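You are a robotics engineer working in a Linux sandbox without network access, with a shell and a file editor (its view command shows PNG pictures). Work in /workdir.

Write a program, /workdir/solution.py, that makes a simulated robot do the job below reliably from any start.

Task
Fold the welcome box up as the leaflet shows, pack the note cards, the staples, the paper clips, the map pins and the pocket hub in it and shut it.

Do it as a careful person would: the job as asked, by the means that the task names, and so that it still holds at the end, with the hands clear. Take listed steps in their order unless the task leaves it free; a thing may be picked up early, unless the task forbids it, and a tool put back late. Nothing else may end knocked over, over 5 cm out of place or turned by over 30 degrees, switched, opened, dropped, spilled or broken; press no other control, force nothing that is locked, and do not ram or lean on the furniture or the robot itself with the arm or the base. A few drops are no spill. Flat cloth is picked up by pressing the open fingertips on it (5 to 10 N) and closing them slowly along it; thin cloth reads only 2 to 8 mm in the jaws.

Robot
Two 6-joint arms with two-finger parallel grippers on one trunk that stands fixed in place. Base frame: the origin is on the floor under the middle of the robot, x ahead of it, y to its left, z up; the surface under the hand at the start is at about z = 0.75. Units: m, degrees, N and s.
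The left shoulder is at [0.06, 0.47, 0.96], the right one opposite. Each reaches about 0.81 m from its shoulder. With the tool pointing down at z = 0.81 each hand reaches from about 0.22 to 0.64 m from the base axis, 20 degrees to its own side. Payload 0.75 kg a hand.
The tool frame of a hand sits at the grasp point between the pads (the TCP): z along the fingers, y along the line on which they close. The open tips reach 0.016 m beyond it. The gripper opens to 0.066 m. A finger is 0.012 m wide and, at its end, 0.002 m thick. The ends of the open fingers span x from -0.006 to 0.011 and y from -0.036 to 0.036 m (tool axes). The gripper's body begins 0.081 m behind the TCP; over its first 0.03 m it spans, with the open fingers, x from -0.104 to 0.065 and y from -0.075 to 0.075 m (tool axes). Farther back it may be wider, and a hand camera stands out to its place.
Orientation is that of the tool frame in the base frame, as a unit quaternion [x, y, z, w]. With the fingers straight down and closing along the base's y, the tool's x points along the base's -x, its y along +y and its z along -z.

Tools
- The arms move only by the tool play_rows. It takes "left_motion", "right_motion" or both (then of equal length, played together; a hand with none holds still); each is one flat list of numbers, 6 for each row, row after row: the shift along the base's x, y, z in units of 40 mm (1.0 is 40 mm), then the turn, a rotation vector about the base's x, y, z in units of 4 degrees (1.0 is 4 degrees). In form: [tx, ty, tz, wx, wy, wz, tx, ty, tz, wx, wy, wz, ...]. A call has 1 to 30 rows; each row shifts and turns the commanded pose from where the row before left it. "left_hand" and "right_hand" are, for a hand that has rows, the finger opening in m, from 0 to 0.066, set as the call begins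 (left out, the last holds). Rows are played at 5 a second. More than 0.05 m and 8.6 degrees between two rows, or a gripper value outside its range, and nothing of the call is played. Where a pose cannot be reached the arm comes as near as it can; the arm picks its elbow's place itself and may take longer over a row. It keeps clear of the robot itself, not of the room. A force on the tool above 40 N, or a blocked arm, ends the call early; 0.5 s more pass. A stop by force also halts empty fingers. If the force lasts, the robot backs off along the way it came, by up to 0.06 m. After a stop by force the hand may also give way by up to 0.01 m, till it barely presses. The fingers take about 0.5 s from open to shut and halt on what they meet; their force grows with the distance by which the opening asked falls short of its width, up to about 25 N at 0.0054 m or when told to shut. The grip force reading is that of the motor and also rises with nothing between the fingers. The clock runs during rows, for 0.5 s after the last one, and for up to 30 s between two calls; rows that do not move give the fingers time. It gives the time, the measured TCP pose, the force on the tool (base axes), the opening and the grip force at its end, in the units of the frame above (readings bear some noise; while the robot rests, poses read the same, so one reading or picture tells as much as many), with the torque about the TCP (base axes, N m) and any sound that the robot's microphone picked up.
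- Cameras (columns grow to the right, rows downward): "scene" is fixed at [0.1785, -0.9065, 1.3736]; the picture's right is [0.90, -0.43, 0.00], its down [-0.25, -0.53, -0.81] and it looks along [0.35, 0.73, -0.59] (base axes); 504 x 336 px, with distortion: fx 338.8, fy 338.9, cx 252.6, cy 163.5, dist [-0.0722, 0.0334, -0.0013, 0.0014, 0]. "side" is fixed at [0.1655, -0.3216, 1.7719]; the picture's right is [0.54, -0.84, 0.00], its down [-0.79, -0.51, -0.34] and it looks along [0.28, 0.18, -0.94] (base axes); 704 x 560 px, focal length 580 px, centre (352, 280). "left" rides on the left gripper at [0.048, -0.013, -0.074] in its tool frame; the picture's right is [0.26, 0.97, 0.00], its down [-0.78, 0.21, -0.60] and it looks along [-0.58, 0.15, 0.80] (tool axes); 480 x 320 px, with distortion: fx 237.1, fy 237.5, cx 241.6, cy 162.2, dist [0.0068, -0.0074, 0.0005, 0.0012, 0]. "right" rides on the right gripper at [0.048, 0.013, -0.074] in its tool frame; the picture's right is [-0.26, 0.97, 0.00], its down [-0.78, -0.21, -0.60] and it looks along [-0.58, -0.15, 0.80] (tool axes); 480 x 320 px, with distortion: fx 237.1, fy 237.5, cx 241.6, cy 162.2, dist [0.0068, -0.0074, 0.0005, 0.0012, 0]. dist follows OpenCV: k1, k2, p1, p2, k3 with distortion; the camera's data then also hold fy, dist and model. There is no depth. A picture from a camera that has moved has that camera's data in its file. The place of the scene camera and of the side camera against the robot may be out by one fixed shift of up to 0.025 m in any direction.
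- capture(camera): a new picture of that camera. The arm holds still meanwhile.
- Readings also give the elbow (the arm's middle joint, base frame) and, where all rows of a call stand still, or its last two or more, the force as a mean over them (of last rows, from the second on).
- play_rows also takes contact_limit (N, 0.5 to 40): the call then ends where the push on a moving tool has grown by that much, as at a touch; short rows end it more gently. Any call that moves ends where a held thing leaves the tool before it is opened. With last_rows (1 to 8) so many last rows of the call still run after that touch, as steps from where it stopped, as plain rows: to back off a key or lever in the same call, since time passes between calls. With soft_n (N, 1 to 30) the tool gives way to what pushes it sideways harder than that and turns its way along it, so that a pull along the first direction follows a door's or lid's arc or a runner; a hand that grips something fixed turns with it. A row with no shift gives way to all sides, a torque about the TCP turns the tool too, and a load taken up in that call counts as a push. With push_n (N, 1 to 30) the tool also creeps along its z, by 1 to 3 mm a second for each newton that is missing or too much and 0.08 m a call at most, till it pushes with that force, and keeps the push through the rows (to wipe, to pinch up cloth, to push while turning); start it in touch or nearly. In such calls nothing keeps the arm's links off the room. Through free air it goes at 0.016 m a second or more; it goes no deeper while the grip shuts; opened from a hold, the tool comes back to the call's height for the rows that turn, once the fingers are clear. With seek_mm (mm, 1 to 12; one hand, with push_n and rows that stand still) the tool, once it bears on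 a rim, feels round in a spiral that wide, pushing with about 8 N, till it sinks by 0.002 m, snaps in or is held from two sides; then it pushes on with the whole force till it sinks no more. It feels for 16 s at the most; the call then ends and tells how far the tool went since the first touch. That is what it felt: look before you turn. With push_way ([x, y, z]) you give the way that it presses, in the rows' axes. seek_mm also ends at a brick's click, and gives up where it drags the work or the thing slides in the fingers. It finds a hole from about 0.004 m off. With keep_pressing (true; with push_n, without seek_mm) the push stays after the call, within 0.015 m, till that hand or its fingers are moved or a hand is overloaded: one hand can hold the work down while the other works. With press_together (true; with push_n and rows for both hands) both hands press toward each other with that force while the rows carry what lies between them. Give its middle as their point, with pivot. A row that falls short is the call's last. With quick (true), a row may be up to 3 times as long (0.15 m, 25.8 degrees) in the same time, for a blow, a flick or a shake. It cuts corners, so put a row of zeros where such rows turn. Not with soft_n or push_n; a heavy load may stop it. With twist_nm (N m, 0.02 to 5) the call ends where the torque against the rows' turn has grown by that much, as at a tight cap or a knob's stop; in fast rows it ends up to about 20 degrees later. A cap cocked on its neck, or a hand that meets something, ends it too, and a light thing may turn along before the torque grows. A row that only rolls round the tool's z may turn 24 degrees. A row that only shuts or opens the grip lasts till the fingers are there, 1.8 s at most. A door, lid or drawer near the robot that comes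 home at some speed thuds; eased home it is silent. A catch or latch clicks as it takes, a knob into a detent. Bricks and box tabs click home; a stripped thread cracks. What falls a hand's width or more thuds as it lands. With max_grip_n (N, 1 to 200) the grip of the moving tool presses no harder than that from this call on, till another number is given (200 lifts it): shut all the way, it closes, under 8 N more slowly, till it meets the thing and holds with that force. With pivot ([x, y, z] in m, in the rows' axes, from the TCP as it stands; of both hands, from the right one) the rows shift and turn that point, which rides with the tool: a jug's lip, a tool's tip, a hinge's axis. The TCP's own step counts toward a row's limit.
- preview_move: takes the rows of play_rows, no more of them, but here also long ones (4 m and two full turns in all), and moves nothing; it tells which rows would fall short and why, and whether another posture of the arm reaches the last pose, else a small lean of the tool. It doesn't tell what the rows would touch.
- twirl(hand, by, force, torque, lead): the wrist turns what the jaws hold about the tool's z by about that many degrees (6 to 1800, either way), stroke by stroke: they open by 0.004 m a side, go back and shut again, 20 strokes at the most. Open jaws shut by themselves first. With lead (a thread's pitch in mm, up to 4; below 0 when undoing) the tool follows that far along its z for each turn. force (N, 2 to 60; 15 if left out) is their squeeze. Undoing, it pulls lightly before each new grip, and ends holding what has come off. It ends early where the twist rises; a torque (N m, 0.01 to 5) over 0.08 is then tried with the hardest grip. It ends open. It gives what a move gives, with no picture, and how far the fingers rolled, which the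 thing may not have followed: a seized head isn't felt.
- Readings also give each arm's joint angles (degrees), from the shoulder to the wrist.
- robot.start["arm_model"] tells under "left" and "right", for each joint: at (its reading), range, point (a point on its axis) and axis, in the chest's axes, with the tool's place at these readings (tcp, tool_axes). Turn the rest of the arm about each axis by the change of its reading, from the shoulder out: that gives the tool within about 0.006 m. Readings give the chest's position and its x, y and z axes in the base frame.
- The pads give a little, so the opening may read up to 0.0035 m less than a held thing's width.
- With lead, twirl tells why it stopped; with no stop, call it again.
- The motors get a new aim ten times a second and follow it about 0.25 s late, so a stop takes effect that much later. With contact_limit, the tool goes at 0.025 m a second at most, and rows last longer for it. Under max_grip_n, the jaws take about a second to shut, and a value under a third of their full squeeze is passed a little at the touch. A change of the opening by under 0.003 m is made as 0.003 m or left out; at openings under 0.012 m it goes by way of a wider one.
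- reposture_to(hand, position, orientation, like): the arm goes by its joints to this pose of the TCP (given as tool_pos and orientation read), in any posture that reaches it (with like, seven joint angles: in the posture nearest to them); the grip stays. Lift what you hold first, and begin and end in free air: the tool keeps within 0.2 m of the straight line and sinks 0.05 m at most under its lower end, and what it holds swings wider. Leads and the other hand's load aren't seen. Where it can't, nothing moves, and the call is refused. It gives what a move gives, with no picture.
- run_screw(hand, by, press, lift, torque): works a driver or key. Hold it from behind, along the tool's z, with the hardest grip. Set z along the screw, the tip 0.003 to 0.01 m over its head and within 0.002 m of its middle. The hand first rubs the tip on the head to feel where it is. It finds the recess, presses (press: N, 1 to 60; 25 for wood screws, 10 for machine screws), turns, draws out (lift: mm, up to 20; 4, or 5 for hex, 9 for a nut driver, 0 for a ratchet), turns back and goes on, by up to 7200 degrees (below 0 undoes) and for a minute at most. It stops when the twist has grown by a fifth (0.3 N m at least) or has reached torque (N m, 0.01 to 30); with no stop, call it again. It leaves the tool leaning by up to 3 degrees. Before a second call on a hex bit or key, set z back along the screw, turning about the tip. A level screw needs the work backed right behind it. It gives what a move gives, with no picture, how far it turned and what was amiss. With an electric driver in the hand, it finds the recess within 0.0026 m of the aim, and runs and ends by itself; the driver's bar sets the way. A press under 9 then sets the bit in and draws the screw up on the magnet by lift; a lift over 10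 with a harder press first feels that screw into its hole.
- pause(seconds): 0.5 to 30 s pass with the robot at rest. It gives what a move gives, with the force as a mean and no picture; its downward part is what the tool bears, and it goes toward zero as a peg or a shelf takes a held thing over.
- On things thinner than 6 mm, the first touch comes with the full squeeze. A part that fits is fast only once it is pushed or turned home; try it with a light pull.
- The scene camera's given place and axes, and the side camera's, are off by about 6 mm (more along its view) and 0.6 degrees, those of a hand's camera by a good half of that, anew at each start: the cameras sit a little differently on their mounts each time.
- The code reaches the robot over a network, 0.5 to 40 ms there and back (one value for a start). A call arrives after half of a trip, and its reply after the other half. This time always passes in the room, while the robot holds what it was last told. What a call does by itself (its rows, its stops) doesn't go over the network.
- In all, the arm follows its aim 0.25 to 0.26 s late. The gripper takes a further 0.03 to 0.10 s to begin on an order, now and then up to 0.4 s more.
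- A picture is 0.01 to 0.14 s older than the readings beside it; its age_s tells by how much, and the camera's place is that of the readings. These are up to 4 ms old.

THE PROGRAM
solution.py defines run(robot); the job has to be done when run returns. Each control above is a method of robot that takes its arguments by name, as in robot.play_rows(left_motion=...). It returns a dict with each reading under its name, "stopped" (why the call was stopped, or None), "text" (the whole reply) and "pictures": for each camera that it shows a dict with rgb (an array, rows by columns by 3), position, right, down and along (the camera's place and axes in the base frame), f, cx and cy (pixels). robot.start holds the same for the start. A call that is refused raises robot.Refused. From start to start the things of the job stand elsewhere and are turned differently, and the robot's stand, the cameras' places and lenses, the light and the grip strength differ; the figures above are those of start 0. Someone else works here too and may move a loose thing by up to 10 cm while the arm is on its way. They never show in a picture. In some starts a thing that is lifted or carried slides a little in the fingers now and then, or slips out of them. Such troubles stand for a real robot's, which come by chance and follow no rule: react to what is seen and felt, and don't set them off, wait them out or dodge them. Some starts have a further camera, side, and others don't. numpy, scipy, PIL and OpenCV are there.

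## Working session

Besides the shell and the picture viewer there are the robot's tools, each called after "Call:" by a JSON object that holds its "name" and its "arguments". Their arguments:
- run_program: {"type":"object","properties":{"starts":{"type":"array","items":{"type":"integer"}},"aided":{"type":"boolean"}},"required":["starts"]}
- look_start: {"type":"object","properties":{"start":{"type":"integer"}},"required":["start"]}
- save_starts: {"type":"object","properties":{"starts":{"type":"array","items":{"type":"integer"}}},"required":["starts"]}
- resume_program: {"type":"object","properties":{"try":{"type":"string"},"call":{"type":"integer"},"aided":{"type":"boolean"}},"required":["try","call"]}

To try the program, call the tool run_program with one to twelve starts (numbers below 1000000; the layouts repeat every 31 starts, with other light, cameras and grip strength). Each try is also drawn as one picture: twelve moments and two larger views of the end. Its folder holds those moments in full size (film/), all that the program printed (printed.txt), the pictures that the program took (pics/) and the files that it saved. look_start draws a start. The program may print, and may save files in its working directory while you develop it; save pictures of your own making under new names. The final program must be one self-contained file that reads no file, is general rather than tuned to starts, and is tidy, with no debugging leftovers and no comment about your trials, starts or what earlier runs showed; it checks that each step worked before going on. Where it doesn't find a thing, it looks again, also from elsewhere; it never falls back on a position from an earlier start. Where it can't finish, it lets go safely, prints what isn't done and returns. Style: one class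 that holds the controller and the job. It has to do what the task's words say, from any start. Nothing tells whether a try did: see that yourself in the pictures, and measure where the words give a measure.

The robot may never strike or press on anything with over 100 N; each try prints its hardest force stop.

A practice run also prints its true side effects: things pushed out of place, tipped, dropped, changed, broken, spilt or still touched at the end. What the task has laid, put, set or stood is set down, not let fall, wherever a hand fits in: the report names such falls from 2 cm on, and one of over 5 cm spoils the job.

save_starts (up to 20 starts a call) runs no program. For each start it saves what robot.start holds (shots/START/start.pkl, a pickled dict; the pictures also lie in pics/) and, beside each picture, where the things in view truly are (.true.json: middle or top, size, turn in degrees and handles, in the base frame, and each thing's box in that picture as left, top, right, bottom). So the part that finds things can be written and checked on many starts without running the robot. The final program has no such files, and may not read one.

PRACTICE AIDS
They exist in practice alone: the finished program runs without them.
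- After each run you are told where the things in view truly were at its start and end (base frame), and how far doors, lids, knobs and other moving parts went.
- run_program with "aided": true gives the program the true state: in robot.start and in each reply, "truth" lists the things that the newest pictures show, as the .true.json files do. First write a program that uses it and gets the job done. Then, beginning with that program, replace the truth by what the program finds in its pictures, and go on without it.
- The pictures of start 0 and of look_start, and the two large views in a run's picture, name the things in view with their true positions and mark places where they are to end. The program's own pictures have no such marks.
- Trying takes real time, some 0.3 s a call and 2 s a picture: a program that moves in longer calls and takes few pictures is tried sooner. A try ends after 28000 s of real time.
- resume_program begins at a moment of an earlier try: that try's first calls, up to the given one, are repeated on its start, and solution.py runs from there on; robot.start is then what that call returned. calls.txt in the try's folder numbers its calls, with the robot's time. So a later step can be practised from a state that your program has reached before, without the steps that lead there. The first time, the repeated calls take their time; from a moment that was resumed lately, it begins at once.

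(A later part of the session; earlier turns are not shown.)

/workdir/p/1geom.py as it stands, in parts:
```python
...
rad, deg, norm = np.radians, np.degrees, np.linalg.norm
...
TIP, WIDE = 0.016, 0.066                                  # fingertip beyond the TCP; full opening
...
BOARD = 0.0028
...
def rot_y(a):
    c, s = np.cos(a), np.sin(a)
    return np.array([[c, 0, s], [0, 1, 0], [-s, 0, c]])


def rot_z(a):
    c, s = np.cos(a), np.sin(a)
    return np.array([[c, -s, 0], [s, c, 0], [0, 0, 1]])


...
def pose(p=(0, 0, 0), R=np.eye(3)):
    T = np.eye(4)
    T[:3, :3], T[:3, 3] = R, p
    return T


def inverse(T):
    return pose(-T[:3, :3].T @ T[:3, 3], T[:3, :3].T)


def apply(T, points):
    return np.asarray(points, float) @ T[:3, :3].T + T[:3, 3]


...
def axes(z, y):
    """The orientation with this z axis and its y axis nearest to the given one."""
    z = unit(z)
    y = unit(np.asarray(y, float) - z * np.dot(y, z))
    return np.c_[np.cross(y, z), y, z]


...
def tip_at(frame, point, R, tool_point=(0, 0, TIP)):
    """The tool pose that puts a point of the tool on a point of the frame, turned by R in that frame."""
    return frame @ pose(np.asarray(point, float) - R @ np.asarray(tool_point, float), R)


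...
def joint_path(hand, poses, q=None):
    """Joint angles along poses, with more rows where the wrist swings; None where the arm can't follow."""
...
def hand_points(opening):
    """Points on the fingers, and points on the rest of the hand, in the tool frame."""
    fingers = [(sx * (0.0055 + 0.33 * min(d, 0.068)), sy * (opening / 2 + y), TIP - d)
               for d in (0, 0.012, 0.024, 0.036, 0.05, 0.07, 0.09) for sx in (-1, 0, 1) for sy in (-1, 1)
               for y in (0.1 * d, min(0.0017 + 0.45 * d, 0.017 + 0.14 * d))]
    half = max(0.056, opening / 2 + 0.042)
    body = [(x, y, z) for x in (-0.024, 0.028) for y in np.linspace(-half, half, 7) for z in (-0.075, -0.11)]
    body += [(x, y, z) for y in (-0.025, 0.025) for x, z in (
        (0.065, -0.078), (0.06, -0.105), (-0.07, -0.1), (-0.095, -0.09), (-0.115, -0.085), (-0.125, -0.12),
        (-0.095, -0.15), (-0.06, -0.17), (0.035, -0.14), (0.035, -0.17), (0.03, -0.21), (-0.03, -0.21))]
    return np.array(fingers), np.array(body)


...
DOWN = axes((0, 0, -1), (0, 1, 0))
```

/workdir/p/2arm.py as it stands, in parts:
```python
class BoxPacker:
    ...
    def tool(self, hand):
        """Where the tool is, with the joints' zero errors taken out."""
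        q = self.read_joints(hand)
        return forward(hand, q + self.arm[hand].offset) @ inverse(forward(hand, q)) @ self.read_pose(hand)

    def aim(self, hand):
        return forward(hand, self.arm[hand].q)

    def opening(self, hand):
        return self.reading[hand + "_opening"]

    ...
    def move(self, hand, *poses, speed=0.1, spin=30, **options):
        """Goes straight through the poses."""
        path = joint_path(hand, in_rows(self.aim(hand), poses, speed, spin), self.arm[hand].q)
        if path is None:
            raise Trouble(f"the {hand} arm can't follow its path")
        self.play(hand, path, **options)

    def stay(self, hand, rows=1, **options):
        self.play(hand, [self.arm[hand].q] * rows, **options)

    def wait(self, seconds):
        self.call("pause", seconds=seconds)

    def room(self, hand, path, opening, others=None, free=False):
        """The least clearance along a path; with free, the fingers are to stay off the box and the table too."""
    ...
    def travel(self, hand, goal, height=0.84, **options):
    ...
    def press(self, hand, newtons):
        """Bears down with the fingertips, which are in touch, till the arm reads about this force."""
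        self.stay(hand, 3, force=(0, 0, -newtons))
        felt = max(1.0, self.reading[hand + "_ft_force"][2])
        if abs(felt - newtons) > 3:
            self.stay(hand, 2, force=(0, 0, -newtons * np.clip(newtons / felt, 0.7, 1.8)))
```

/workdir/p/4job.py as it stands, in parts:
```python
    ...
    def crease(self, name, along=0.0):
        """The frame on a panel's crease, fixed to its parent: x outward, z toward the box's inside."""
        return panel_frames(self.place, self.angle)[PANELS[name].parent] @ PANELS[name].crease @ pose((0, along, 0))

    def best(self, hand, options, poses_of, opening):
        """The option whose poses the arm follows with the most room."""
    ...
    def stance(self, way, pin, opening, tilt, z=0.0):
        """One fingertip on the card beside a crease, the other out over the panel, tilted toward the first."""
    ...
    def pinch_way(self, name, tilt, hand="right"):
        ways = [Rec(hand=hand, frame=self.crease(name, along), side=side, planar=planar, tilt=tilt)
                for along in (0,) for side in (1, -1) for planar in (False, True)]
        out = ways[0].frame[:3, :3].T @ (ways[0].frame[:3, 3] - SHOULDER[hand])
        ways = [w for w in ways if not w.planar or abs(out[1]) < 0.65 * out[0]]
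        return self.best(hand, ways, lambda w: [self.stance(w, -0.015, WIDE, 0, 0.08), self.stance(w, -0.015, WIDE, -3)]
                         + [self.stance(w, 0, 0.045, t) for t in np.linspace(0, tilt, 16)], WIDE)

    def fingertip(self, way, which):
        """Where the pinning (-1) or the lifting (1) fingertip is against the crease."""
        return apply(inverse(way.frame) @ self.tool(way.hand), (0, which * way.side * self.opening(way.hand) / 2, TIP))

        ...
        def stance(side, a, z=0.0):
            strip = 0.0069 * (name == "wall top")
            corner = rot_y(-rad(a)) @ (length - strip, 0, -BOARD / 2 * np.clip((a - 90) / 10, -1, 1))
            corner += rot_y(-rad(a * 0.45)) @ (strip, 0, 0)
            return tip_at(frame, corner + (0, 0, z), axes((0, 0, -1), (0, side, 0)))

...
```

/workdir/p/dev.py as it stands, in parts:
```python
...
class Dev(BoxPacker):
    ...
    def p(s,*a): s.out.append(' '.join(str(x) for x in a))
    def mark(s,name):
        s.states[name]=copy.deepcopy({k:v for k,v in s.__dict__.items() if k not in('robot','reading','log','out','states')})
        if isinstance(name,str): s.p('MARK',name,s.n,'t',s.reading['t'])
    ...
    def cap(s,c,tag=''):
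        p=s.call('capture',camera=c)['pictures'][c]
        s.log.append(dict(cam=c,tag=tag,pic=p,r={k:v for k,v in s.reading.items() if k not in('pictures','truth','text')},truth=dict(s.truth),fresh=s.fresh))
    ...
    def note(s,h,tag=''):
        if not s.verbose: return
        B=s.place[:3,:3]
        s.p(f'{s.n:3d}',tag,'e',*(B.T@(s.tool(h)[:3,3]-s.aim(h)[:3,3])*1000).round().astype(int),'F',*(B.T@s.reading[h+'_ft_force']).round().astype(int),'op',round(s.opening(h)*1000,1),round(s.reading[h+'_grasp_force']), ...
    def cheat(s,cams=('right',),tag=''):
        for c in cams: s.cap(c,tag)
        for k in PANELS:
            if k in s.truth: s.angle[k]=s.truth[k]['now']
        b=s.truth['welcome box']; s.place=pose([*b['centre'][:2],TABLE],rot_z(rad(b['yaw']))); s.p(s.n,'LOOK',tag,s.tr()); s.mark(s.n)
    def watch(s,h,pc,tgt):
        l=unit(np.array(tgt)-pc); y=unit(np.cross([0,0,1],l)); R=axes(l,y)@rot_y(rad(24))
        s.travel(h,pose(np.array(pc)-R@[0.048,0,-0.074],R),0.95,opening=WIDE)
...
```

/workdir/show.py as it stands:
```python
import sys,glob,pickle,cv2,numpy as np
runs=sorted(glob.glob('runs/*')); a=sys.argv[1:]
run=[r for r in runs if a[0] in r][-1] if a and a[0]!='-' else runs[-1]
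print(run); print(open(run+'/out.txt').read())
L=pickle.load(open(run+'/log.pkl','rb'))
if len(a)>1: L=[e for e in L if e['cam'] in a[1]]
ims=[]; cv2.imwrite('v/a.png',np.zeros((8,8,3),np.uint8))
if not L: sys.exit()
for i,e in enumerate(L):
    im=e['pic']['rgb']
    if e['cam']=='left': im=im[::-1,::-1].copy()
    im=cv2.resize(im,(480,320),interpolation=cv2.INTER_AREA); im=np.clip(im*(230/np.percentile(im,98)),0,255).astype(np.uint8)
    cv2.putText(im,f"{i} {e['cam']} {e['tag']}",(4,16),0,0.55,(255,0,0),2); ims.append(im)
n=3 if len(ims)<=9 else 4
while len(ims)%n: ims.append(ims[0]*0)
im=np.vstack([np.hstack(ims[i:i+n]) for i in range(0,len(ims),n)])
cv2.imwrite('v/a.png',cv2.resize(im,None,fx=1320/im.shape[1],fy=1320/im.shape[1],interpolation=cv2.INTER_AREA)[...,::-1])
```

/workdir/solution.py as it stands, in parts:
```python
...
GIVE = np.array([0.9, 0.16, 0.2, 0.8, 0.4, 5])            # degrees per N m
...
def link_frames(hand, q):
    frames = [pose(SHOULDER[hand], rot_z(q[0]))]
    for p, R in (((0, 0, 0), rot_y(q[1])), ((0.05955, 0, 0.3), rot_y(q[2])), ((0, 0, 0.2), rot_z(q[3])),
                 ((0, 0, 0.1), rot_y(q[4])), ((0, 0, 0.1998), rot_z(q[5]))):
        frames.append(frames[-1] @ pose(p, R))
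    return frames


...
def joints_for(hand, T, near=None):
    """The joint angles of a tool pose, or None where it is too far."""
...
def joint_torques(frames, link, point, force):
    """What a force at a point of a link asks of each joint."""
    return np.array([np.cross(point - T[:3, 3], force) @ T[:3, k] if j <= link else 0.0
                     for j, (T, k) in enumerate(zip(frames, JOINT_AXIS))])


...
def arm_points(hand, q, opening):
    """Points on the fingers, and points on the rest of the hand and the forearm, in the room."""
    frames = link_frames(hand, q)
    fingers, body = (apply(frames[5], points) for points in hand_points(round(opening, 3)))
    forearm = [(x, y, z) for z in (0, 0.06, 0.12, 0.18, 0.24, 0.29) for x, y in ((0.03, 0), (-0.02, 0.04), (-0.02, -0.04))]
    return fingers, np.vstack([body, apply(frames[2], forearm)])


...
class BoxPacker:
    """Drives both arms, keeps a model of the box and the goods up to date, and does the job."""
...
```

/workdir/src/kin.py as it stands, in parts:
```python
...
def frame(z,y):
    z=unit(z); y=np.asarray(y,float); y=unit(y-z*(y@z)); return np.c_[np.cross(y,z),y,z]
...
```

```bash
cd /workdir
cat > p/x.py <<'E'
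STATE=('036_start29',232)
def job(d):
    hand='right'; length=.054; span=WIDE; top=28
    way=d.pinch_way('wall top',55)
    def nt(tag):
        t=d.truth['wall top']['pivot']; c=apply(inverse(way.frame),t)[0]
        d.note(hand,f"{tag} A {(d.fingertip(way,-1)[0]-c)*1000:.1f} {d.fingertip(way,-1)[2]*1000:.1f}")
    for k in range(6):
        th=rad(d.truth['wall top']['now']+d.truth['inner wall']['now'])
        pin, lean = length*np.cos(th) - WIDE, -deg((BOARD + .0007) / WIDE)
        if k==0: d.travel(hand, d.stance(way, pin + 0.003, WIDE, lean, 0.02), 0.84, opening=WIDE, max_grip_n=200)
        d.move(hand, d.stance(way, pin + 0.003, WIDE, lean,.003), d.stance(way, pin + 0.003, WIDE, lean), speed=0.04)
        d.move(hand, *[d.stance(way, pin-.002, WIDE, lean)] * 2, force=(0, 0, -2))
        d.press(hand, 23); F=d.arm[hand].force
        d.stay(hand, opening=0.01, max_grip_n=10); nt('closed')
        for tilts in np.array_split(np.arange(0, top+1, 2), 3):
            span = d.opening(hand)
            d.move(hand, *[d.stance(way, pin, span, t) for t in tilts], spin=12, force=F-way.frame[:3,0]*3*tilts[-1]/top)
        nt('tilted')
        d.wait(6); nt('held'); span = d.opening(hand)
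        d.move(hand, *[d.stance(way, pin, span, top)]*2, force=(0,0,0), opening=span+.006, max_grip_n=200)
        d.move(hand, *[d.stance(way, -.008, WIDE, t, .004) for t in np.linspace(top,0,4)], opening=WIDE); nt('back')
        if d.truth['wall top']['now']>40: break
    d.cheat(('left',))
E
./mk
```

```text
(no output)
```

Call:
{"name": "resume_program", "arguments": {"try": "036_start29", "call": 232, "aided": true}}

```text
start 29: the program ran to its end; ended at 664 s after 68 calls; force stops 0; side effects: kit box inner is still touched; picture: runs/047_start29/film.png
truly, at the start (base frame, m): welcome box middle [0.407, -0.18, 0.751], turned 160.0 degrees; note cards middle [0.367, 0.118, 0.763], turned 119.0 degrees; welcome box inside top [0.406, -0.181, 0.753], turned 160.0 degrees; staples middle [0.456, 0.13, 0.762], turned -156.0 degrees; paper clips middle [0.426, 0.189, 0.764], turned -151.0 degrees; map pins middle [0.545, 0.169, 0.764], turned -158.0 degrees; pocket hub middle [0.514, 0.229, 0.762], turned -152.0 degrees; welcome box right front ear middle [0.326, -0.036, 0.751], turned to -0.0 degrees (shut 90.0, open 0.0); welcome box right side middle [0.289, -0.137, 0.751], turned to 0.0 degrees (shut 90.0, open 0.0); welcome box right back ear middle [0.253, -0.235, 0.751], turned to 0.0 degrees (shut 90.0, open 0.0); welcome box front wall middle [0.443, -0.08, 0.751], turned to -0.0 degrees (shut 90.0, open 0.0); goods tray middle [0.455, 0.161, 0.754], turned 116.0 degrees; welcome box wall top middle [0.452, -0.055, 0.751], turned to -0.0 degrees (shut 90.0, open 0.0); welcome box inner wall middle [0.462, -0.029, 0.751], turned to -0.0 degrees (shut 90.0, open 0.0); welcome box back wall middle [0.37, -0.279, 0.751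], turned to -0.0 degrees (shut 90.0, open 0.0); welcome box right lid wing middle [0.226, -0.337, 0.751], turned to 0.0 degrees (shut 90.0, open 0.0)
truly, at the end (base frame, m): welcome box middle [0.385, -0.354, 0.752], turned 178.0 degrees; note cards middle [0.367, 0.118, 0.763], turned 119.0 degrees; welcome box inside top [0.385, -0.356, 0.754], turned 178.0 degrees; staples middle [0.456, 0.13, 0.762], turned -156.0 degrees; paper clips middle [0.426, 0.189, 0.764], turned -151.0 degrees; map pins middle [0.545, 0.169, 0.764], turned -158.0 degrees; pocket hub middle [0.514, 0.229, 0.762], turned -152.0 degrees; welcome box inner wall middle [0.39, -0.194, 0.754], turned to -2.0 degrees (shut 90.0, open 0.0); welcome box wall top middle [0.389, -0.221, 0.752], turned to 6.8 degrees (shut 90.0, open 0.0); welcome box front wall middle [0.388, -0.248, 0.752], turned to -1.5 degrees (shut 90.0, open 0.0); welcome box right front ear middle [0.311, -0.268, 0.78], turned to 78.3 degrees (shut 90.0, open 0.0); welcome box left front ear middle [0.461, -0.277, 0.779], turned to 88.2 degrees (shut 90.0, open 0.0); welcome box left side middle [0.488, -0.357, 0.776], turned to 85.7 degrees (shut 90.0, open 0.0); welcome box right side middle [0.28, -0.351, 0.776], turned to 81.8 degrees (shut 90.0, open 0.0); welcome box left back ear middle [0.459, -0.435, 0.778], turned to 88.0 degrees (shut 90.0, open 0.0); welcome box right back ear middle [0.305, -0.43, 0.779], turned to 88.6 degrees (shut 90.0, open 0.0)
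truly, parts that move: welcome box right front ear turns from 90 (shut) to 0 (open) degrees: -0 at the start, -0 to 78.6 on the way, 78.3 at the end; welcome box right side turns from 90 (shut) to 0 (open) degrees: 0 at the start, 0 to 81.8 on the way, 81.8 at the end; welcome box right back ear turns from 90 (shut) to 0 (open) degrees: 0 at the start, 0 to 88.8 on the way, 88.6 at the end; welcome box front wall turns from 90 (shut) to 0 (open) degrees: -0 at the start, -4.2 to 0.1 on the way, -1.5 at the end; welcome box wall top turns from 90 (shut) to 0 (open) degrees: -0 at the start, -0 to 39.2 on the way, 6.8 at the end; welcome box inner wall turns from 90 (shut) to 0 (open) degrees: -0 at the start, -2.4 to 15 on the way, -2 at the end; welcome box back wall turns from 90 (shut) to 0 (open) degrees: -0 at the start, -0 to -0 on the way, -0 at the end; welcome box right lid wing turns from 90 (shut) to 0 (open) degrees: 0 at the start, 0 to 0 on the way, 0 at the end
```

```bash
cd /workdir && python3 show.py
```

```text
runs/047_start29
238 closed A -10.8 1.4 e 1 -1 0 F -5 -8 20 op 63.6 8 box 0.38 -0.317 176 
241 tilted A -11.8 2.3 e 2 2 0 F -4 -8 22 op 60.9 8 box 0.38 -0.319 176  wt=24 iw=15
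242 held A -11.7 2.4 e 2 2 0 F -4 -9 22 op 60.5 8 box 0.38 -0.319 176 
244 back A -5.3 2.6 e 2 2 -3 F 3 3 2 op 65.6 0 box 0.38 -0.32 176  wt=9 iw=-1
249 closed A -7.5 1.5 e 1 1 0 F -4 -6 21 op 59.5 9 box 0.38 -0.32 176 
252 tilted A -8.5 2.5 e 2 2 1 F -4 -9 22 op 56.8 9 box 0.38 -0.322 177  wt=31 iw=14
253 held A -8.3 2.5 e 2 2 1 F -4 -9 22 op 56.4 9 box 0.38 -0.322 177 
255 back A -1.8 2.3 e 1 1 -3 F 2 2 2 op 66.0 0 box 0.38 -0.324 176  wt=13 iw=-1
260 closed A -3.8 1.3 e 1 3 0 F -3 -3 21 op 54.7 10 box 0.379 -0.324 176 
263 tilted A -4.9 2.4 e 1 1 1 F -4 -8 23 op 52.4 9 box 0.379 -0.325 177  wt=35 iw=13
264 held A -5.0 2.4 e 2 1 1 F -4 -8 24 op 52.4 9 box 0.379 -0.326 177 
266 back A 3.0 2.6 e 1 1 -3 F 3 3 1 op 66.0 0 box 0.379 -0.328 177  wt=17 iw=0
271 closed A -1.3 1.4 e 1 4 0 F -3 -3 21 op 50.0 9 box 0.378 -0.327 177 
274 tilted A -2.1 2.5 e 2 2 1 F -4 -9 22 op 47.9 8 box 0.378 -0.33 177  wt=39 iw=12
275 held A -1.1 2.6 e 2 2 1 F -3 -9 19 op 47.6 8 box 0.378 -0.33 177 
277 back A 9.4 4.0 e 1 1 -1 F 2 2 2 op 66.0 0 box 0.378 -0.334 177  wt=15 iw=1
282 closed A 8.4 1.3 e 1 6 0 F -1 -2 26 op 44.9 9 box 0.377 -0.335 177 tilt1 fw=-4 wt=4
285 tilted A 6.1 3.8 e 2 0 2 F -5 -8 25 op 44.5 9 box 0.377 -0.337 177  fw=0 wt=17 iw=15
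286 held A 6.1 3.7 e 2 1 2 F -3 -9 25 op 44.5 10 box 0.377 -0.337 177 
288 back A 19.7 3.8 e 1 1 -2 F 2 3 2 op 66.0 0 box 0.379 -0.344 177  wt=8 iw=-1
293 closed A 19.3 1.4 e 0 13 1 F 1 4 28 op 33.3 9 box 0.381 -0.347 178 tilt1 fw=-4 wt=3
296 tilted A 18.4 2.1 e 1 2 1 F -2 -5 29 op 7.8 0 box 0.381 -0.349 179 tilt1
297 held A 18.3 2.1 e 1 2 1 F -1 -5 29 op 7.8 0 box 0.381 -0.349 179 tilt1
299 back A 28.1 3.6 e 1 1 -2 F 3 2 3 op 66.0 0 box 0.385 -0.354 178  fw=-2 wt=7
300 LOOK  box 0.385 -0.354 178 
real 188 calls 300
```

```bash
cd /workdir
cat > p/x.py <<'E'
STATE=('036_start29',225)
def job(d):
    hand='right'; length=.054; top=28
    way=d.pinch_way('wall top',55); d.p(way.side,way.planar)
    pin, lean = length - WIDE, -deg((BOARD + .0007) / WIDE)
    d.travel(hand, d.stance(way, pin + 0.003, WIDE, lean, 0.02), 0.84, opening=WIDE, max_grip_n=200)
    d.move(hand, d.stance(way, pin + 0.003, WIDE, lean), speed=0.04)
    d.move(hand, *[d.stance(way, pin-.002, WIDE, lean)] * 2, force=(0, 0, -2))
    d.press(hand, 23); d.p(d.arm[hand].force)
    d.stay(hand, opening=0.04, max_grip_n=10)
    for tilts in np.array_split(np.arange(0, top+1, 2), 3):
        span = d.opening(hand)
        d.move(hand, *[d.stance(way, pin, span, t) for t in tilts], spin=12); d.note(hand,tilts[-1])
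    d.wait(4); span = d.opening(hand)
    d.move(hand, *[d.stance(way, pin, span, top)]*2, force=(0,0,0), opening=WIDE, max_grip_n=200)
    d.move(hand, d.stance(way, pin, span, top,.02))
    d.cheat(('left',))
    frame=d.crease('wall top',-0.012)
    A=tip_at(frame,(-0.013,0,BOARD/2+.0015),rot_y(-rad(52))@axes((0,0,-1),(way.side,0,0)))
    d.move(hand,pose((0,0,.015))@A,opening=0)
    d.move(hand,A,speed=.04); d.press(hand,20); d.note(hand,f'anchor {d.arm[hand].force}')
    d.mark(d.n)
    hand='left'; frame=d.crease('wall top',0.078); W=0.05
    def st(o,x,z,lean=52):
        return tip_at(frame,(x,0,z),rot_z(rad(o[1]))@rot_y(rad(lean))@axes((0,0,-1),(o[0],0,0)),(0,o[0]*W/2,TIP))
    def arc(o,a):
        r=np.interp(a,(50,100),(.044,.036)); return st(o,r*np.cos(rad(a)),r*np.sin(rad(a)),np.interp(a,(60,150),(55,42)))
    o=d.best(hand,[(s,y) for s in (1,-1) for y in (0,15,-15,25,-25)],lambda o:[arc(o,a) for a in range(0,160,20)],W); d.p(o)
    d.p('room',[round(1000*d.room(hand,joint_path(hand,[arc(o,a)]),W)) for a in range(0,160,20)])
    d.travel(hand,st(o,.07,.015,55),.84,opening=W)
    lag=np.zeros(3)
    def go(T,tag,**k):
        nonlocal lag
        d.move(hand,pose(-lag)@T,speed=.03,**k)
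        e=d.tool(hand)[:3,3]-T[:3,3]; lag=np.clip(lag+.8*e,-.03,.03)
        d.note(hand,f'{tag} err {(frame[:3,:3].T@e*1000).round()}')
    go(st(o,.064,.002,55),'down'); go(st(o,.047,.002,55),'in')
    for a in (15,30,45,60,80,100,120,135,148,148):
        go(arc(o,a),a,force=frame[:3,:3]@(-np.sin(rad(a)),0,np.cos(rad(a)))*min(8,a/5))
    d.cap('side'); d.cap('left'); d.cap('right')
    d.wait(8)
    for a in (120,90,60): d.move(hand,arc(o,a),force=(0,0,0))
    d.move(hand,d.aim(hand)@pose((0,0,-.06)))
    d.move('right',d.aim('right')@pose((0,0,-.07)),force=(0,0,0))
    d.cheat(('left',))
E
./mk
```

```text
(no output)
```

Call:
{"name": "resume_program", "arguments": {"try": "036_start29", "call": 225, "aided": true}}

```text
start 29: the program ran to its end; ended at 526 s after 15 calls; force stops 1, the hardest at 40 N; side effects: none; picture: runs/048_start29/film.png
truly, at the start (base frame, m): welcome box middle [0.407, -0.18, 0.751], turned 160.0 degrees; note cards middle [0.367, 0.118, 0.763], turned 119.0 degrees; welcome box inside top [0.406, -0.181, 0.753], turned 160.0 degrees; staples middle [0.456, 0.13, 0.762], turned -156.0 degrees; paper clips middle [0.426, 0.189, 0.764], turned -151.0 degrees; map pins middle [0.545, 0.169, 0.764], turned -158.0 degrees; pocket hub middle [0.514, 0.229, 0.762], turned -152.0 degrees; welcome box right front ear middle [0.326, -0.036, 0.751], turned to -0.0 degrees (shut 90.0, open 0.0); welcome box right side middle [0.289, -0.137, 0.751], turned to 0.0 degrees (shut 90.0, open 0.0); welcome box right back ear middle [0.253, -0.235, 0.751], turned to 0.0 degrees (shut 90.0, open 0.0); welcome box front wall middle [0.443, -0.08, 0.751], turned to -0.0 degrees (shut 90.0, open 0.0); goods tray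 middle [0.455, 0.161, 0.754], turned 116.0 degrees; welcome box wall top middle [0.452, -0.055, 0.751], turned to -0.0 degrees (shut 90.0, open 0.0); welcome box inner wall middle [0.462, -0.029, 0.751], turned to -0.0 degrees (shut 90.0, open 0.0); welcome box back wall middle [0.37, -0.279, 0.751], turned to -0.0 degrees (shut 90.0, open 0.0); welcome box right lid wing middle [0.226, -0.337, 0.751], turned to 0.0 degrees (shut 90.0, open 0.0)
truly, at the end (base frame, m): welcome box middle [0.378, -0.273, 0.752], turned 174.0 degrees; note cards middle [0.367, 0.118, 0.763], turned 119.0 degrees; welcome box inside top [0.378, -0.274, 0.753], turned 174.0 degrees; staples middle [0.456, 0.13, 0.762], turned -156.0 degrees; paper clips middle [0.426, 0.189, 0.764], turned -151.0 degrees; map pins middle [0.545, 0.169, 0.764], turned -158.0 degrees; pocket hub middle [0.514, 0.229, 0.762], turned -152.0 degrees; welcome box front wall middle [0.389, -0.167, 0.752], turned to -0.0 degrees (shut 90.0, open 0.0); welcome box wall top middle [0.392, -0.14, 0.752], turned to 8.7 degrees (shut 90.0, open 0.0); welcome box inner wall middle [0.395, -0.114, 0.756], turned to -1.3 degrees (shut 90.0, open 0.0); welcome box left front ear middle [0.46, -0.202, 0.778], turned to 88.4 degrees (shut 90.0, open 0.0); welcome box right front ear middle [0.311, -0.181, 0.779], turned to 78.6 degrees (shut 90.0, open 0.0); welcome box left side middle [0.48, -0.284, 0.776], turned to 85.8 degrees (shut 90.0, open 0.0); welcome box right side middle [0.274, -0.261, 0.775], turned to 82.0 degrees (shut 90.0, open 0.0); welcome box left back ear middle [0.445, -0.359, 0.777], turned to 88.1 degrees (shut 90.0, open 0.0); welcome box right back ear middle [0.292, -0.342, 0.779], turned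 to 88.8 degrees (shut 90.0, open 0.0)
truly, parts that move: welcome box right front ear turns from 90 (shut) to 0 (open) degrees: -0 at the start, -12.9 to 133.2 on the way, 78.6 at the end; welcome box right side turns from 90 (shut) to 0 (open) degrees: 0 at the start, 0 to 87.5 on the way, 82 at the end; welcome box right back ear turns from 90 (shut) to 0 (open) degrees: 0 at the start, 0 to 88.8 on the way, 88.8 at the end; welcome box front wall turns from 90 (shut) to 0 (open) degrees: -0 at the start, -1.3 to 0.5 on the way, -0 at the end; welcome box wall top turns from 90 (shut) to 0 (open) degrees: -0 at the start, -0 to 25 on the way, 8.7 at the end; welcome box inner wall turns from 90 (shut) to 0 (open) degrees: -0 at the start, -1.3 to 14.9 on the way, -1.3 at the end; welcome box back wall turns from 90 (shut) to 0 (open) degrees: -0 at the start, -1.5 to 0.2 on the way, -0 at the end; welcome box right lid wing turns from 90 (shut) to 0 (open) degrees: 0 at the start, 0 to 0 on the way, 0 at the end
```

```bash
cd /workdir && python3 show.py
```

```text
runs/048_start29
1 False
[  0.    0.  -41.4]
232 8 e 2 3 0 F -5 -9 19 op 63.9 10 box 0.378 -0.271 174  wt=7 iw=7
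233 18 e 2 3 0 F -5 -7 20 op 62.9 8 box 0.378 -0.272 174  wt=14 iw=13
234 28 e 2 4 0 F -5 -5 22 op 61.5 8 box 0.378 -0.272 174  wt=25 iw=15
238 LOOK  box 0.378 -0.273 174  wt=9 iw=-1
240 STOP stopped in row 2 (right hand): the force on the tool passed its limit at 40 N (the readings are from after the stop); the commanded pose is now the measured one
240 NOTE stopped in row 2 (right hand) : the force on the tool passed its limit at 40 N (the readings are from after the stop); the commanded pose is now the measured one
(most recent call last):
  File "solution.py", line 720, in run
    try: job(d)
         ~~~^^^
  File "solution.py", line 744, in job
    d.move(hand,A,speed=.04); d.press(hand,20); d.note(hand,f'anchor {d.arm[hand].force}')
    ~~~~~~^^^^^^^^^^^^^^^^^^
  File "solution.py", line 354, in move
    self.play(hand, path, **options)
    ~~~~~~~~~^^^^^^^^^^^^^^^^^^^^^^^
  File "solution.py", line 347, in play
    raise Trouble(f"the {hand} arm stopped: {reply['stopped'] or 'a row fell short'}")
<run_path>.Trouble: the right arm stopped: stopped in row 2 (right hand): the force on the tool passed its limit at 40 N (the readings are from after the stop); the commanded pose is now the measured one

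real 35 calls 240
```

```bash
cd /workdir && tail -5 runs/048_start29/calls.txt | cut -c1-600; cat > /tmp/a.py <<'E'
import sys; sys.path.insert(0,'/workdir')
from solution import *
st=pickle.load(open('runs/048_start29/states.pkl','rb'))[238]
d=BoxPacker.__new__(BoxPacker); d.__dict__.update(st)
frame=d.crease('wall top',-0.012)
for t in (0,20,38,52):
    A=tip_at(frame,(-0.013,0,BOARD/2+.0015),rot_y(-rad(t))@axes((0,0,-1),(1,0,0)))
    q=joints_for('right',A); f,b=arm_points('right',q,0)
    print(t,deg(q).round(),b[:,2].min(), d.room('right',[q],0,others=[]))
    fr=link_frames('right',q); tip=apply(fr[5],(0,0,TIP))
    J=np.array([joint_torques(fr,5,tip,e) for e in np.eye(3)])
    C=J@np.diag(rad(GIVE))@J.T
    print(np.linalg.inv(C)/1000, 1/C[2,2]/1000)
E
python3 /tmp/a.py
```

```text
236 522.1 s play_rows
237 522.8 s play_rows
238 522.9 s capture
239 525.0 s play_rows
240 526.2 s play_rows
0 [42. 38. 92.  0. 51. 48.] 0.8452999999999999 0.03623778252099917
[[ 1.0808  0.7417 -0.9827]
 [ 0.7417  0.9421 -0.8951]
 [-0.9827 -0.8951  2.2789]] 1.272967215668984
20 [ 35.  32. 106.  29.  31.  18.] 0.8206589004652804 0.027292306720898822
[[ 1.2806  0.9896 -1.3432]
 [ 0.9896  1.2564 -1.2921]
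 [-1.3432 -1.2921  2.7495]] 1.2093058302776603
38 [ 29.  33. 115.  76.  31. -33.] 0.7915319359599748 0.016749639982598853
[[ 1.5255  1.2927 -1.527 ]
 [ 1.2927  1.6036 -1.5365]
 [-1.527  -1.5365  2.8327]] 1.1883427745332693
52 [ 24.  38. 118.  99.  44. -59.] 0.7661965920526586 -0.005655930844502669
[[ 1.4534  1.2581 -1.3708]
 [ 1.2581  1.6107 -1.4073]
 [-1.3708 -1.4073  2.5134]] 1.1270656394062297
```

View /workdir/runs/048_start29/film.png

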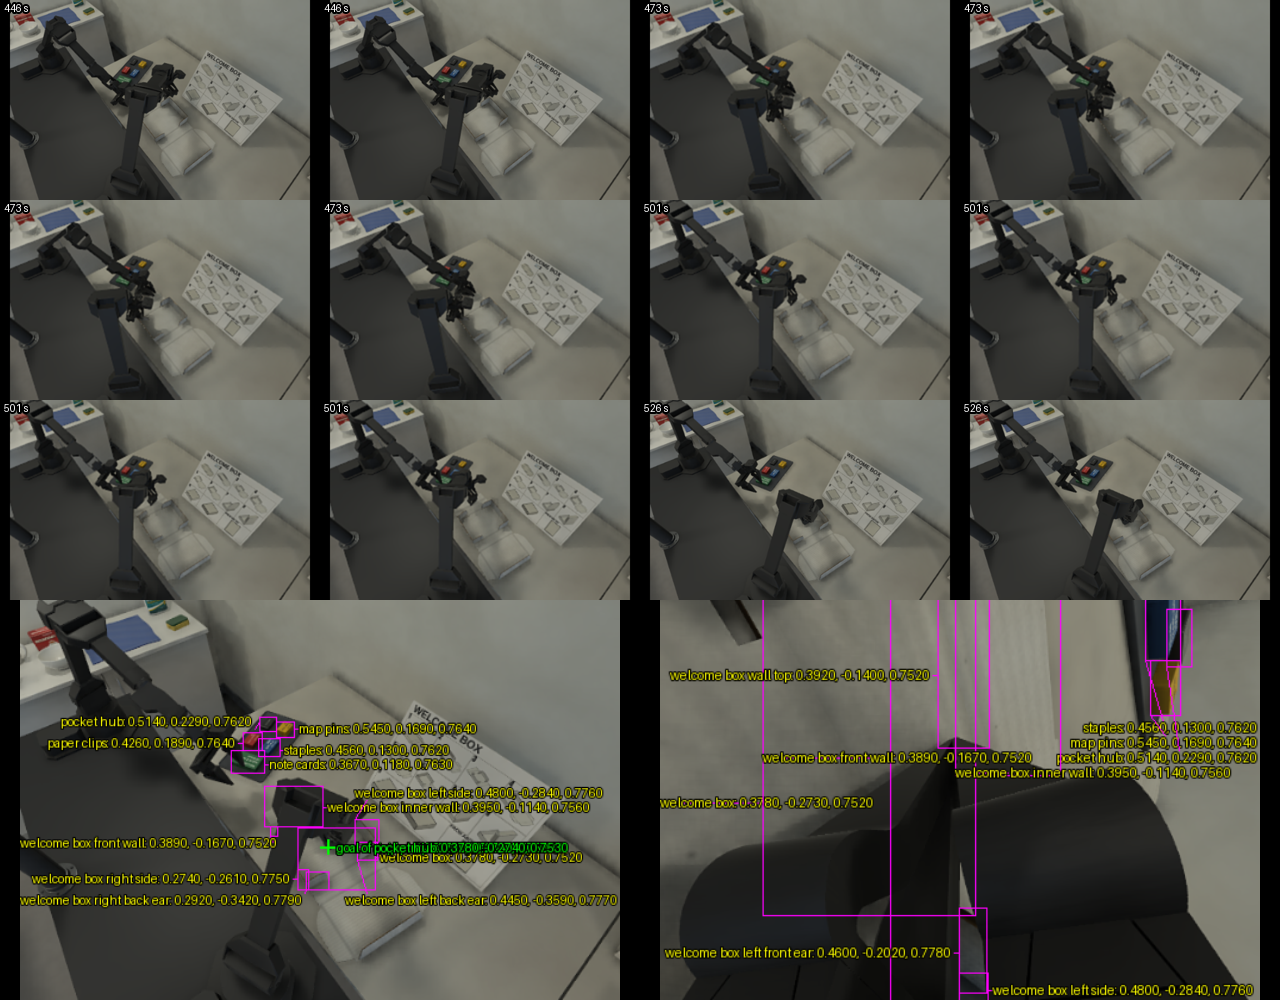

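```bash
cd /workdir && cat > p/x.py <<'E'
STATE=('048_start29',238)
def job(d):
    hand='right'
    frame=d.crease('wall top',0)
    for t in (30,38,46,54):
        A=tip_at(frame,(-0.013,0,BOARD/2+.0015),rot_y(-rad(t))@axes((0,0,-1),(1,0,0)),(0,-.025,TIP))
        d.move(hand,pose((0,0,.004))@A,opening=0.05); d.note(hand,t); d.cap('left',t)
    d.watch('left',[0.6,-0.05,0.87],[0.42,-0.24,0.8]); d.cap('left'); d.cap('side'); d.cap('scene')
E
./mk
```

```text
(no output)
```

Call:
{"name": "resume_program", "arguments": {"try": "048_start29", "call": 238, "aided": true}}

```text
start 29: the program ran to its end; ended at 528 s after 8 calls; force stops 0; side effects: none; picture: runs/049_start29/film.png
truly, at the start (base frame, m): welcome box middle [0.407, -0.18, 0.751], turned 160.0 degrees; note cards middle [0.367, 0.118, 0.763], turned 119.0 degrees; welcome box inside top [0.406, -0.181, 0.753], turned 160.0 degrees; staples middle [0.456, 0.13, 0.762], turned -156.0 degrees; paper clips middle [0.426, 0.189, 0.764], turned -151.0 degrees; map pins middle [0.545, 0.169, 0.764], turned -158.0 degrees; pocket hub middle [0.514, 0.229, 0.762], turned -152.0 degrees; welcome box right front ear middle [0.326, -0.036, 0.751], turned to -0.0 degrees (shut 90.0, open 0.0); welcome box right side middle [0.289, -0.137, 0.751], turned to 0.0 degrees (shut 90.0, open 0.0); welcome box right back ear middle [0.253, -0.235, 0.751], turned to 0.0 degrees (shut 90.0, open 0.0); welcome box front wall middle [0.443, -0.08, 0.751], turned to -0.0 degrees (shut 90.0, open 0.0); goods tray middle [0.455, 0.161, 0.754], turned 116.0 degrees; welcome box wall top middle [0.452, -0.055, 0.751], turned to -0.0 degrees (shut 90.0, open 0.0); welcome box inner wall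 middle [0.462, -0.029, 0.751], turned to -0.0 degrees (shut 90.0, open 0.0); welcome box back wall middle [0.37, -0.279, 0.751], turned to -0.0 degrees (shut 90.0, open 0.0); welcome box right lid wing middle [0.226, -0.337, 0.751], turned to 0.0 degrees (shut 90.0, open 0.0)
truly, at the end (base frame, m): welcome box middle [0.378, -0.273, 0.752], turned 174.0 degrees; note cards middle [0.367, 0.118, 0.763], turned 119.0 degrees; welcome box inside top [0.377, -0.274, 0.753], turned 174.0 degrees; staples middle [0.456, 0.13, 0.762], turned -156.0 degrees; paper clips middle [0.426, 0.189, 0.764], turned -151.0 degrees; map pins middle [0.545, 0.169, 0.764], turned -158.0 degrees; pocket hub middle [0.514, 0.229, 0.762], turned -152.0 degrees; welcome box front wall middle [0.389, -0.167, 0.752], turned to -0.0 degrees (shut 90.0, open 0.0); welcome box wall top middle [0.392, -0.14, 0.752], turned to 8.7 degrees (shut 90.0, open 0.0); welcome box inner wall middle [0.395, -0.114, 0.756], turned to -1.3 degrees (shut 90.0, open 0.0); welcome box right front ear middle [0.311, -0.181, 0.779], turned to 78.6 degrees (shut 90.0, open 0.0); welcome box left front ear middle [0.46, -0.202, 0.778], turned to 88.4 degrees (shut 90.0, open 0.0); welcome box right side middle [0.273, -0.261, 0.775], turned to 82.0 degrees (shut 90.0, open 0.0); welcome box left side middle [0.48, -0.284, 0.776], turned to 85.8 degrees (shut 90.0, open 0.0); welcome box right back ear middle [0.291, -0.343, 0.779], turned to 88.8 degrees (shut 90.0, open 0.0); welcome box left back ear middle [0.445, -0.36, 0.777], turned to 88.1 degrees (shut 90.0, open 0.0)
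truly, parts that move: welcome box right front ear turns from 90 (shut) to 0 (open) degrees: -0 at the start, -0 to 78.7 on the way, 78.6 at the end; welcome box right side turns from 90 (shut) to 0 (open) degrees: 0 at the start, 0 to 82 on the way, 82 at the end; welcome box right back ear turns from 90 (shut) to 0 (open) degrees: 0 at the start, 0 to 88.8 on the way, 88.8 at the end; welcome box front wall turns from 90 (shut) to 0 (open) degrees: -0 at the start, -0.1 to 0.2 on the way, -0 at the end; welcome box wall top turns from 90 (shut) to 0 (open) degrees: -0 at the start, -0 to 25 on the way, 8.7 at the end; welcome box inner wall turns from 90 (shut) to 0 (open) degrees: -0 at the start, -1.3 to 14.9 on the way, -1.3 at the end; welcome box back wall turns from 90 (shut) to 0 (open) degrees: -0 at the start, -0 to -0 on the way, -0 at the end; welcome box right lid wing turns from 90 (shut) to 0 (open) degrees: 0 at the start, 0 to 0 on the way, 0 at the end
```

```bash
cd /workdir && python3 show.py
```

```text
runs/049_start29
239 30 e 0 2 -2 F -1 -1 1 op 50.0 0 box 0.378 -0.273 174 
241 38 e 1 2 -2 F 0 -1 2 op 50.0 0 box 0.378 -0.273 174 
243 46 e 1 2 -3 F -1 -1 2 op 50.0 0 box 0.378 -0.273 174 
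245 54 e 2 2 -3 F 0 -1 1 op 50.0 0 box 0.378 -0.273 174 
Traceback (most recent call last):
  File "solution.py", line 720, in run
    try: job(d)
         ~~~^^^
  File "solution.py", line 731, in job
    d.watch('left',[0.6,-0.05,0.87],[0.42,-0.24,0.8]); d.cap('left'); d.cap('side'); d.cap('scene')
    ~~~~~~~^^^^^^^^^^^^^^^^^^^^^^^^^^^^^^^^^^^^^^^^^^
  File "solution.py", line 714, in watch
    s.travel(h,pose(np.array(pc)-R@[0.048,0,-0.074],R),0.95,opening=WIDE)
    ~~~~~~~~^^^^^^^^^^^^^^^^^^^^^^^^^^^^^^^^^^^^^^^^^^^^^^^^^^^^^^^^^^^^^
  File "solution.py", line 417, in travel
    raise Trouble(f"the {hand} arm finds no way")
<run_path>.Trouble: the left arm finds no way

real 5 calls 246
```

View /workdir/v/a.png

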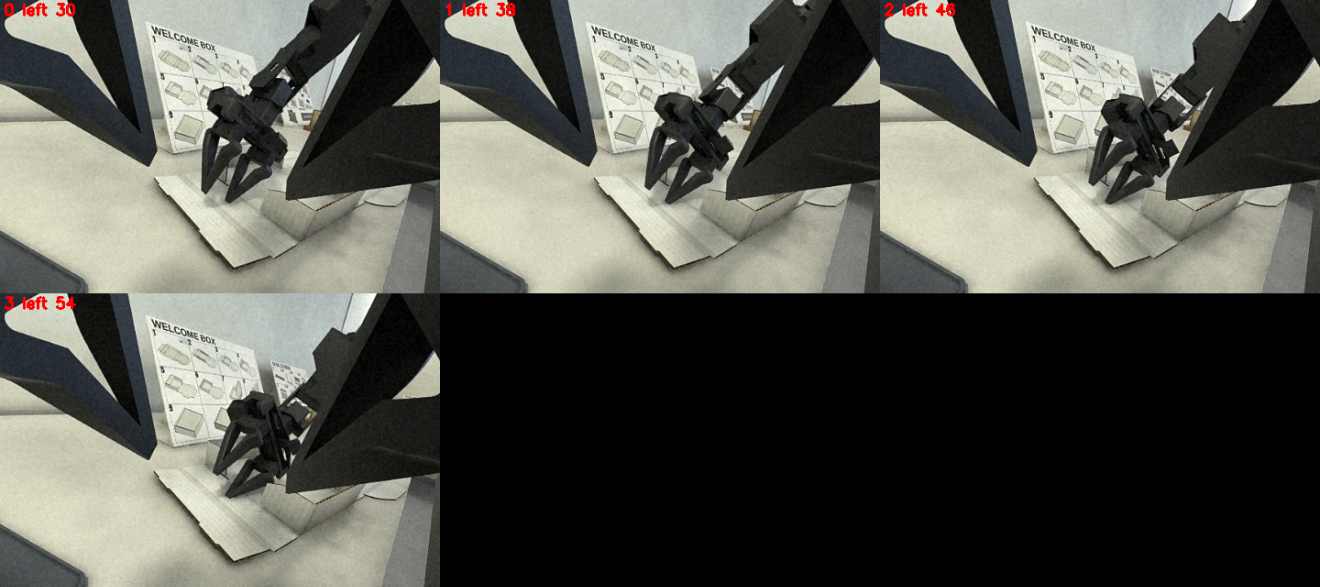

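```bash
cd /workdir && sed -i 's/    half = max(0.056, opening \/ 2 + 0.042)\n//; /half = max(0.056/d; s/np.linspace(-half, half, 7)/np.linspace(-0.072, 0.072, 7)/' p/1geom.py && cat > p/x.py <<'E'
STATE=('048_start29',238)
def job(d):
    hand='right'
    frame=d.crease('wall top',-0.01)
    A=tip_at(frame,(-0.012,0,BOARD/2+.004),rot_y(-rad(47))@DOWN)
    d.p(deg(joints_for(hand,A)),d.room(hand,[joints_for(hand,A)],0.0))
    d.travel(hand,A@pose((0,0,-.03)),.85,opening=0)
    d.move(hand,A,speed=.03); d.press(hand,20); d.note(hand,f'anchor {d.arm[hand].force}')
    d.mark(d.n)
    hand='left'; frame=d.crease('wall top',0.078); W=0.05
    def st(o,x,z,lean=52):
        return tip_at(frame,(x,0,z),rot_z(rad(o[1]))@rot_y(rad(lean))@axes((0,0,-1),(o[0],0,0)),(0,o[0]*W/2,TIP))
    def arc(o,a):
        r=np.interp(a,(50,100),(.044,.036)); return st(o,r*np.cos(rad(a)),r*np.sin(rad(a)),np.interp(a,(60,150),(52,45)))
    o=d.best(hand,[(s,y) for s in (1,-1) for y in (0,15,-15,25,-25) if joint_path(hand,[arc((s,y),120)]) and d.room(hand,joint_path(hand,[arc((s,y),120)]),W)>-.005],lambda o:[arc(o,a) for a in range(0,160,20)],W); d.p(o)
    d.p('room',[round(1000*d.room(hand,joint_path(hand,[arc(o,a)]),W)) for a in range(0,160,20)])
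    d.travel(hand,st(o,.07,.015),.84,opening=W)
    lag=np.zeros(3)
    def go(T,tag,**k):
        nonlocal lag
        d.move(hand,pose(-lag)@T,speed=.03,**k)
        e=d.tool(hand)[:3,3]-T[:3,3]; lag=np.clip(lag+.8*e,-.03,.03)
        d.note(hand,f'{tag} err {(frame[:3,:3].T@e*1000).round()}')
    go(st(o,.064,.002),'down'); go(st(o,.047,.001),'in')
    for a in (15,30,45,60,80,100,120,135,135):
        go(arc(o,a),a,force=frame[:3,:3]@(-np.sin(rad(a)),0,np.cos(rad(a)))*min(8,a/5))
    d.cap('side'); d.cap('left'); d.cap('right')
    d.wait(8)
    for a in (120,90,60): d.move(hand,arc(o,a),force=(0,0,0))
    d.move(hand,d.aim(hand)@pose((0,0,-.06)))
    d.move('right',d.aim('right')@pose((0,0,-.07)),force=(0,0,0))
    d.cheat(('left',))
E
./mk
```

```text
(no output)
```

Call:
{"name": "resume_program", "arguments": {"try": "048_start29", "call": 238, "aided": true}}

```text
start 29: the program ran to its end; ended at 534 s after 4 calls; force stops 0; side effects: kit box front is still touched; picture: runs/050_start29/film.png
truly, at the start (base frame, m): welcome box middle [0.407, -0.18, 0.751], turned 160.0 degrees; note cards middle [0.367, 0.118, 0.763], turned 119.0 degrees; welcome box inside top [0.406, -0.181, 0.753], turned 160.0 degrees; staples middle [0.456, 0.13, 0.762], turned -156.0 degrees; paper clips middle [0.426, 0.189, 0.764], turned -151.0 degrees; map pins middle [0.545, 0.169, 0.764], turned -158.0 degrees; pocket hub middle [0.514, 0.229, 0.762], turned -152.0 degrees; welcome box right front ear middle [0.326, -0.036, 0.751], turned to -0.0 degrees (shut 90.0, open 0.0); welcome box right side middle [0.289, -0.137, 0.751], turned to 0.0 degrees (shut 90.0, open 0.0); welcome box right back ear middle [0.253, -0.235, 0.751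], turned to 0.0 degrees (shut 90.0, open 0.0); welcome box front wall middle [0.443, -0.08, 0.751], turned to -0.0 degrees (shut 90.0, open 0.0); goods tray middle [0.455, 0.161, 0.754], turned 116.0 degrees; welcome box wall top middle [0.452, -0.055, 0.751], turned to -0.0 degrees (shut 90.0, open 0.0); welcome box inner wall middle [0.462, -0.029, 0.751], turned to -0.0 degrees (shut 90.0, open 0.0); welcome box back wall middle [0.37, -0.279, 0.751], turned to -0.0 degrees (shut 90.0, open 0.0); welcome box right lid wing middle [0.226, -0.337, 0.751], turned to 0.0 degrees (shut 90.0, open 0.0)
truly, at the end (base frame, m): welcome box middle [0.378, -0.273, 0.752], turned 174.0 degrees; note cards middle [0.367, 0.118, 0.763], turned 119.0 degrees; welcome box inside top [0.377, -0.274, 0.753], turned 174.0 degrees; staples middle [0.456, 0.13, 0.762], turned -156.0 degrees; paper clips middle [0.426, 0.189, 0.764], turned -151.0 degrees; map pins middle [0.545, 0.169, 0.764], turned -158.0 degrees; pocket hub middle [0.514, 0.229, 0.762], turned -152.0 degrees; welcome box front wall middle [0.389, -0.167, 0.751], turned to -0.0 degrees (shut 90.0, open 0.0); welcome box wall top middle [0.392, -0.14, 0.752], turned to 8.7 degrees (shut 90.0, open 0.0); welcome box inner wall middle [0.395, -0.114, 0.756], turned to -1.3 degrees (shut 90.0, open 0.0); welcome box left front ear middle [0.46, -0.202, 0.778], turned to 88.4 degrees (shut 90.0, open 0.0); welcome box right front ear middle [0.311, -0.181, 0.779], turned to 78.6 degrees (shut 90.0, open 0.0); welcome box left side middle [0.48, -0.284, 0.776], turned to 85.8 degrees (shut 90.0, open 0.0); welcome box right side middle [0.273, -0.261, 0.775], turned to 82.0 degrees (shut 90.0, open 0.0); welcome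 box left back ear middle [0.445, -0.359, 0.777], turned to 88.1 degrees (shut 90.0, open 0.0); welcome box right back ear middle [0.291, -0.342, 0.779], turned to 88.8 degrees (shut 90.0, open 0.0)
truly, parts that move: welcome box right front ear turns from 90 (shut) to 0 (open) degrees: -0 at the start, -0 to 78.6 on the way, 78.6 at the end; welcome box right side turns from 90 (shut) to 0 (open) degrees: 0 at the start, 0 to 82 on the way, 82 at the end; welcome box right back ear turns from 90 (shut) to 0 (open) degrees: 0 at the start, 0 to 88.8 on the way, 88.8 at the end; welcome box front wall turns from 90 (shut) to 0 (open) degrees: -0 at the start, -0 to -0 on the way, -0 at the end; welcome box wall top turns from 90 (shut) to 0 (open) degrees: -0 at the start, -0 to 8.7 on the way, 8.7 at the end; welcome box inner wall turns from 90 (shut) to 0 (open) degrees: -0 at the start, -1.3 to -0 on the way, -1.3 at the end; welcome box back wall turns from 90 (shut) to 0 (open) degrees: -0 at the start, -0 to -0 on the way, -0 at the end; welcome box right lid wing turns from 90 (shut) to 0 (open) degrees: 0 at the start, 0 to 0 on the way, 0 at the end
```

```bash
cd /workdir && python3 show.py
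```

```text
runs/050_start29
[  25.707    35.2539  117.466    92.6724   38.5263 -141.2429] 0.013569855240628734
242 anchor [  0.   0. -20.] e -2 -1 2 F 0 1 19 op 0.0 26 box 0.378 -0.273 174 
Traceback (most recent call last):
  File "solution.py", line 719, in run
    try: job(d)
         ~~~^^^
  File "solution.py", line 737, in job
    o=d.best(hand,[(s,y) for s in (1,-1) for y in (0,15,-15,25,-25) if joint_path(hand,[arc((s,y),120)]) and d.room(hand,joint_path(hand,[arc((s,y),120)]),W)>-.005],lambda o:[arc(o,a) for a in range(0,160,20)],W); d.p(o)
  File "solution.py", line 449, in best
    raise Trouble(f"the {hand} hand can't get there")
<run_path>.Trouble: the left hand can't get there

real 8 calls 242
```

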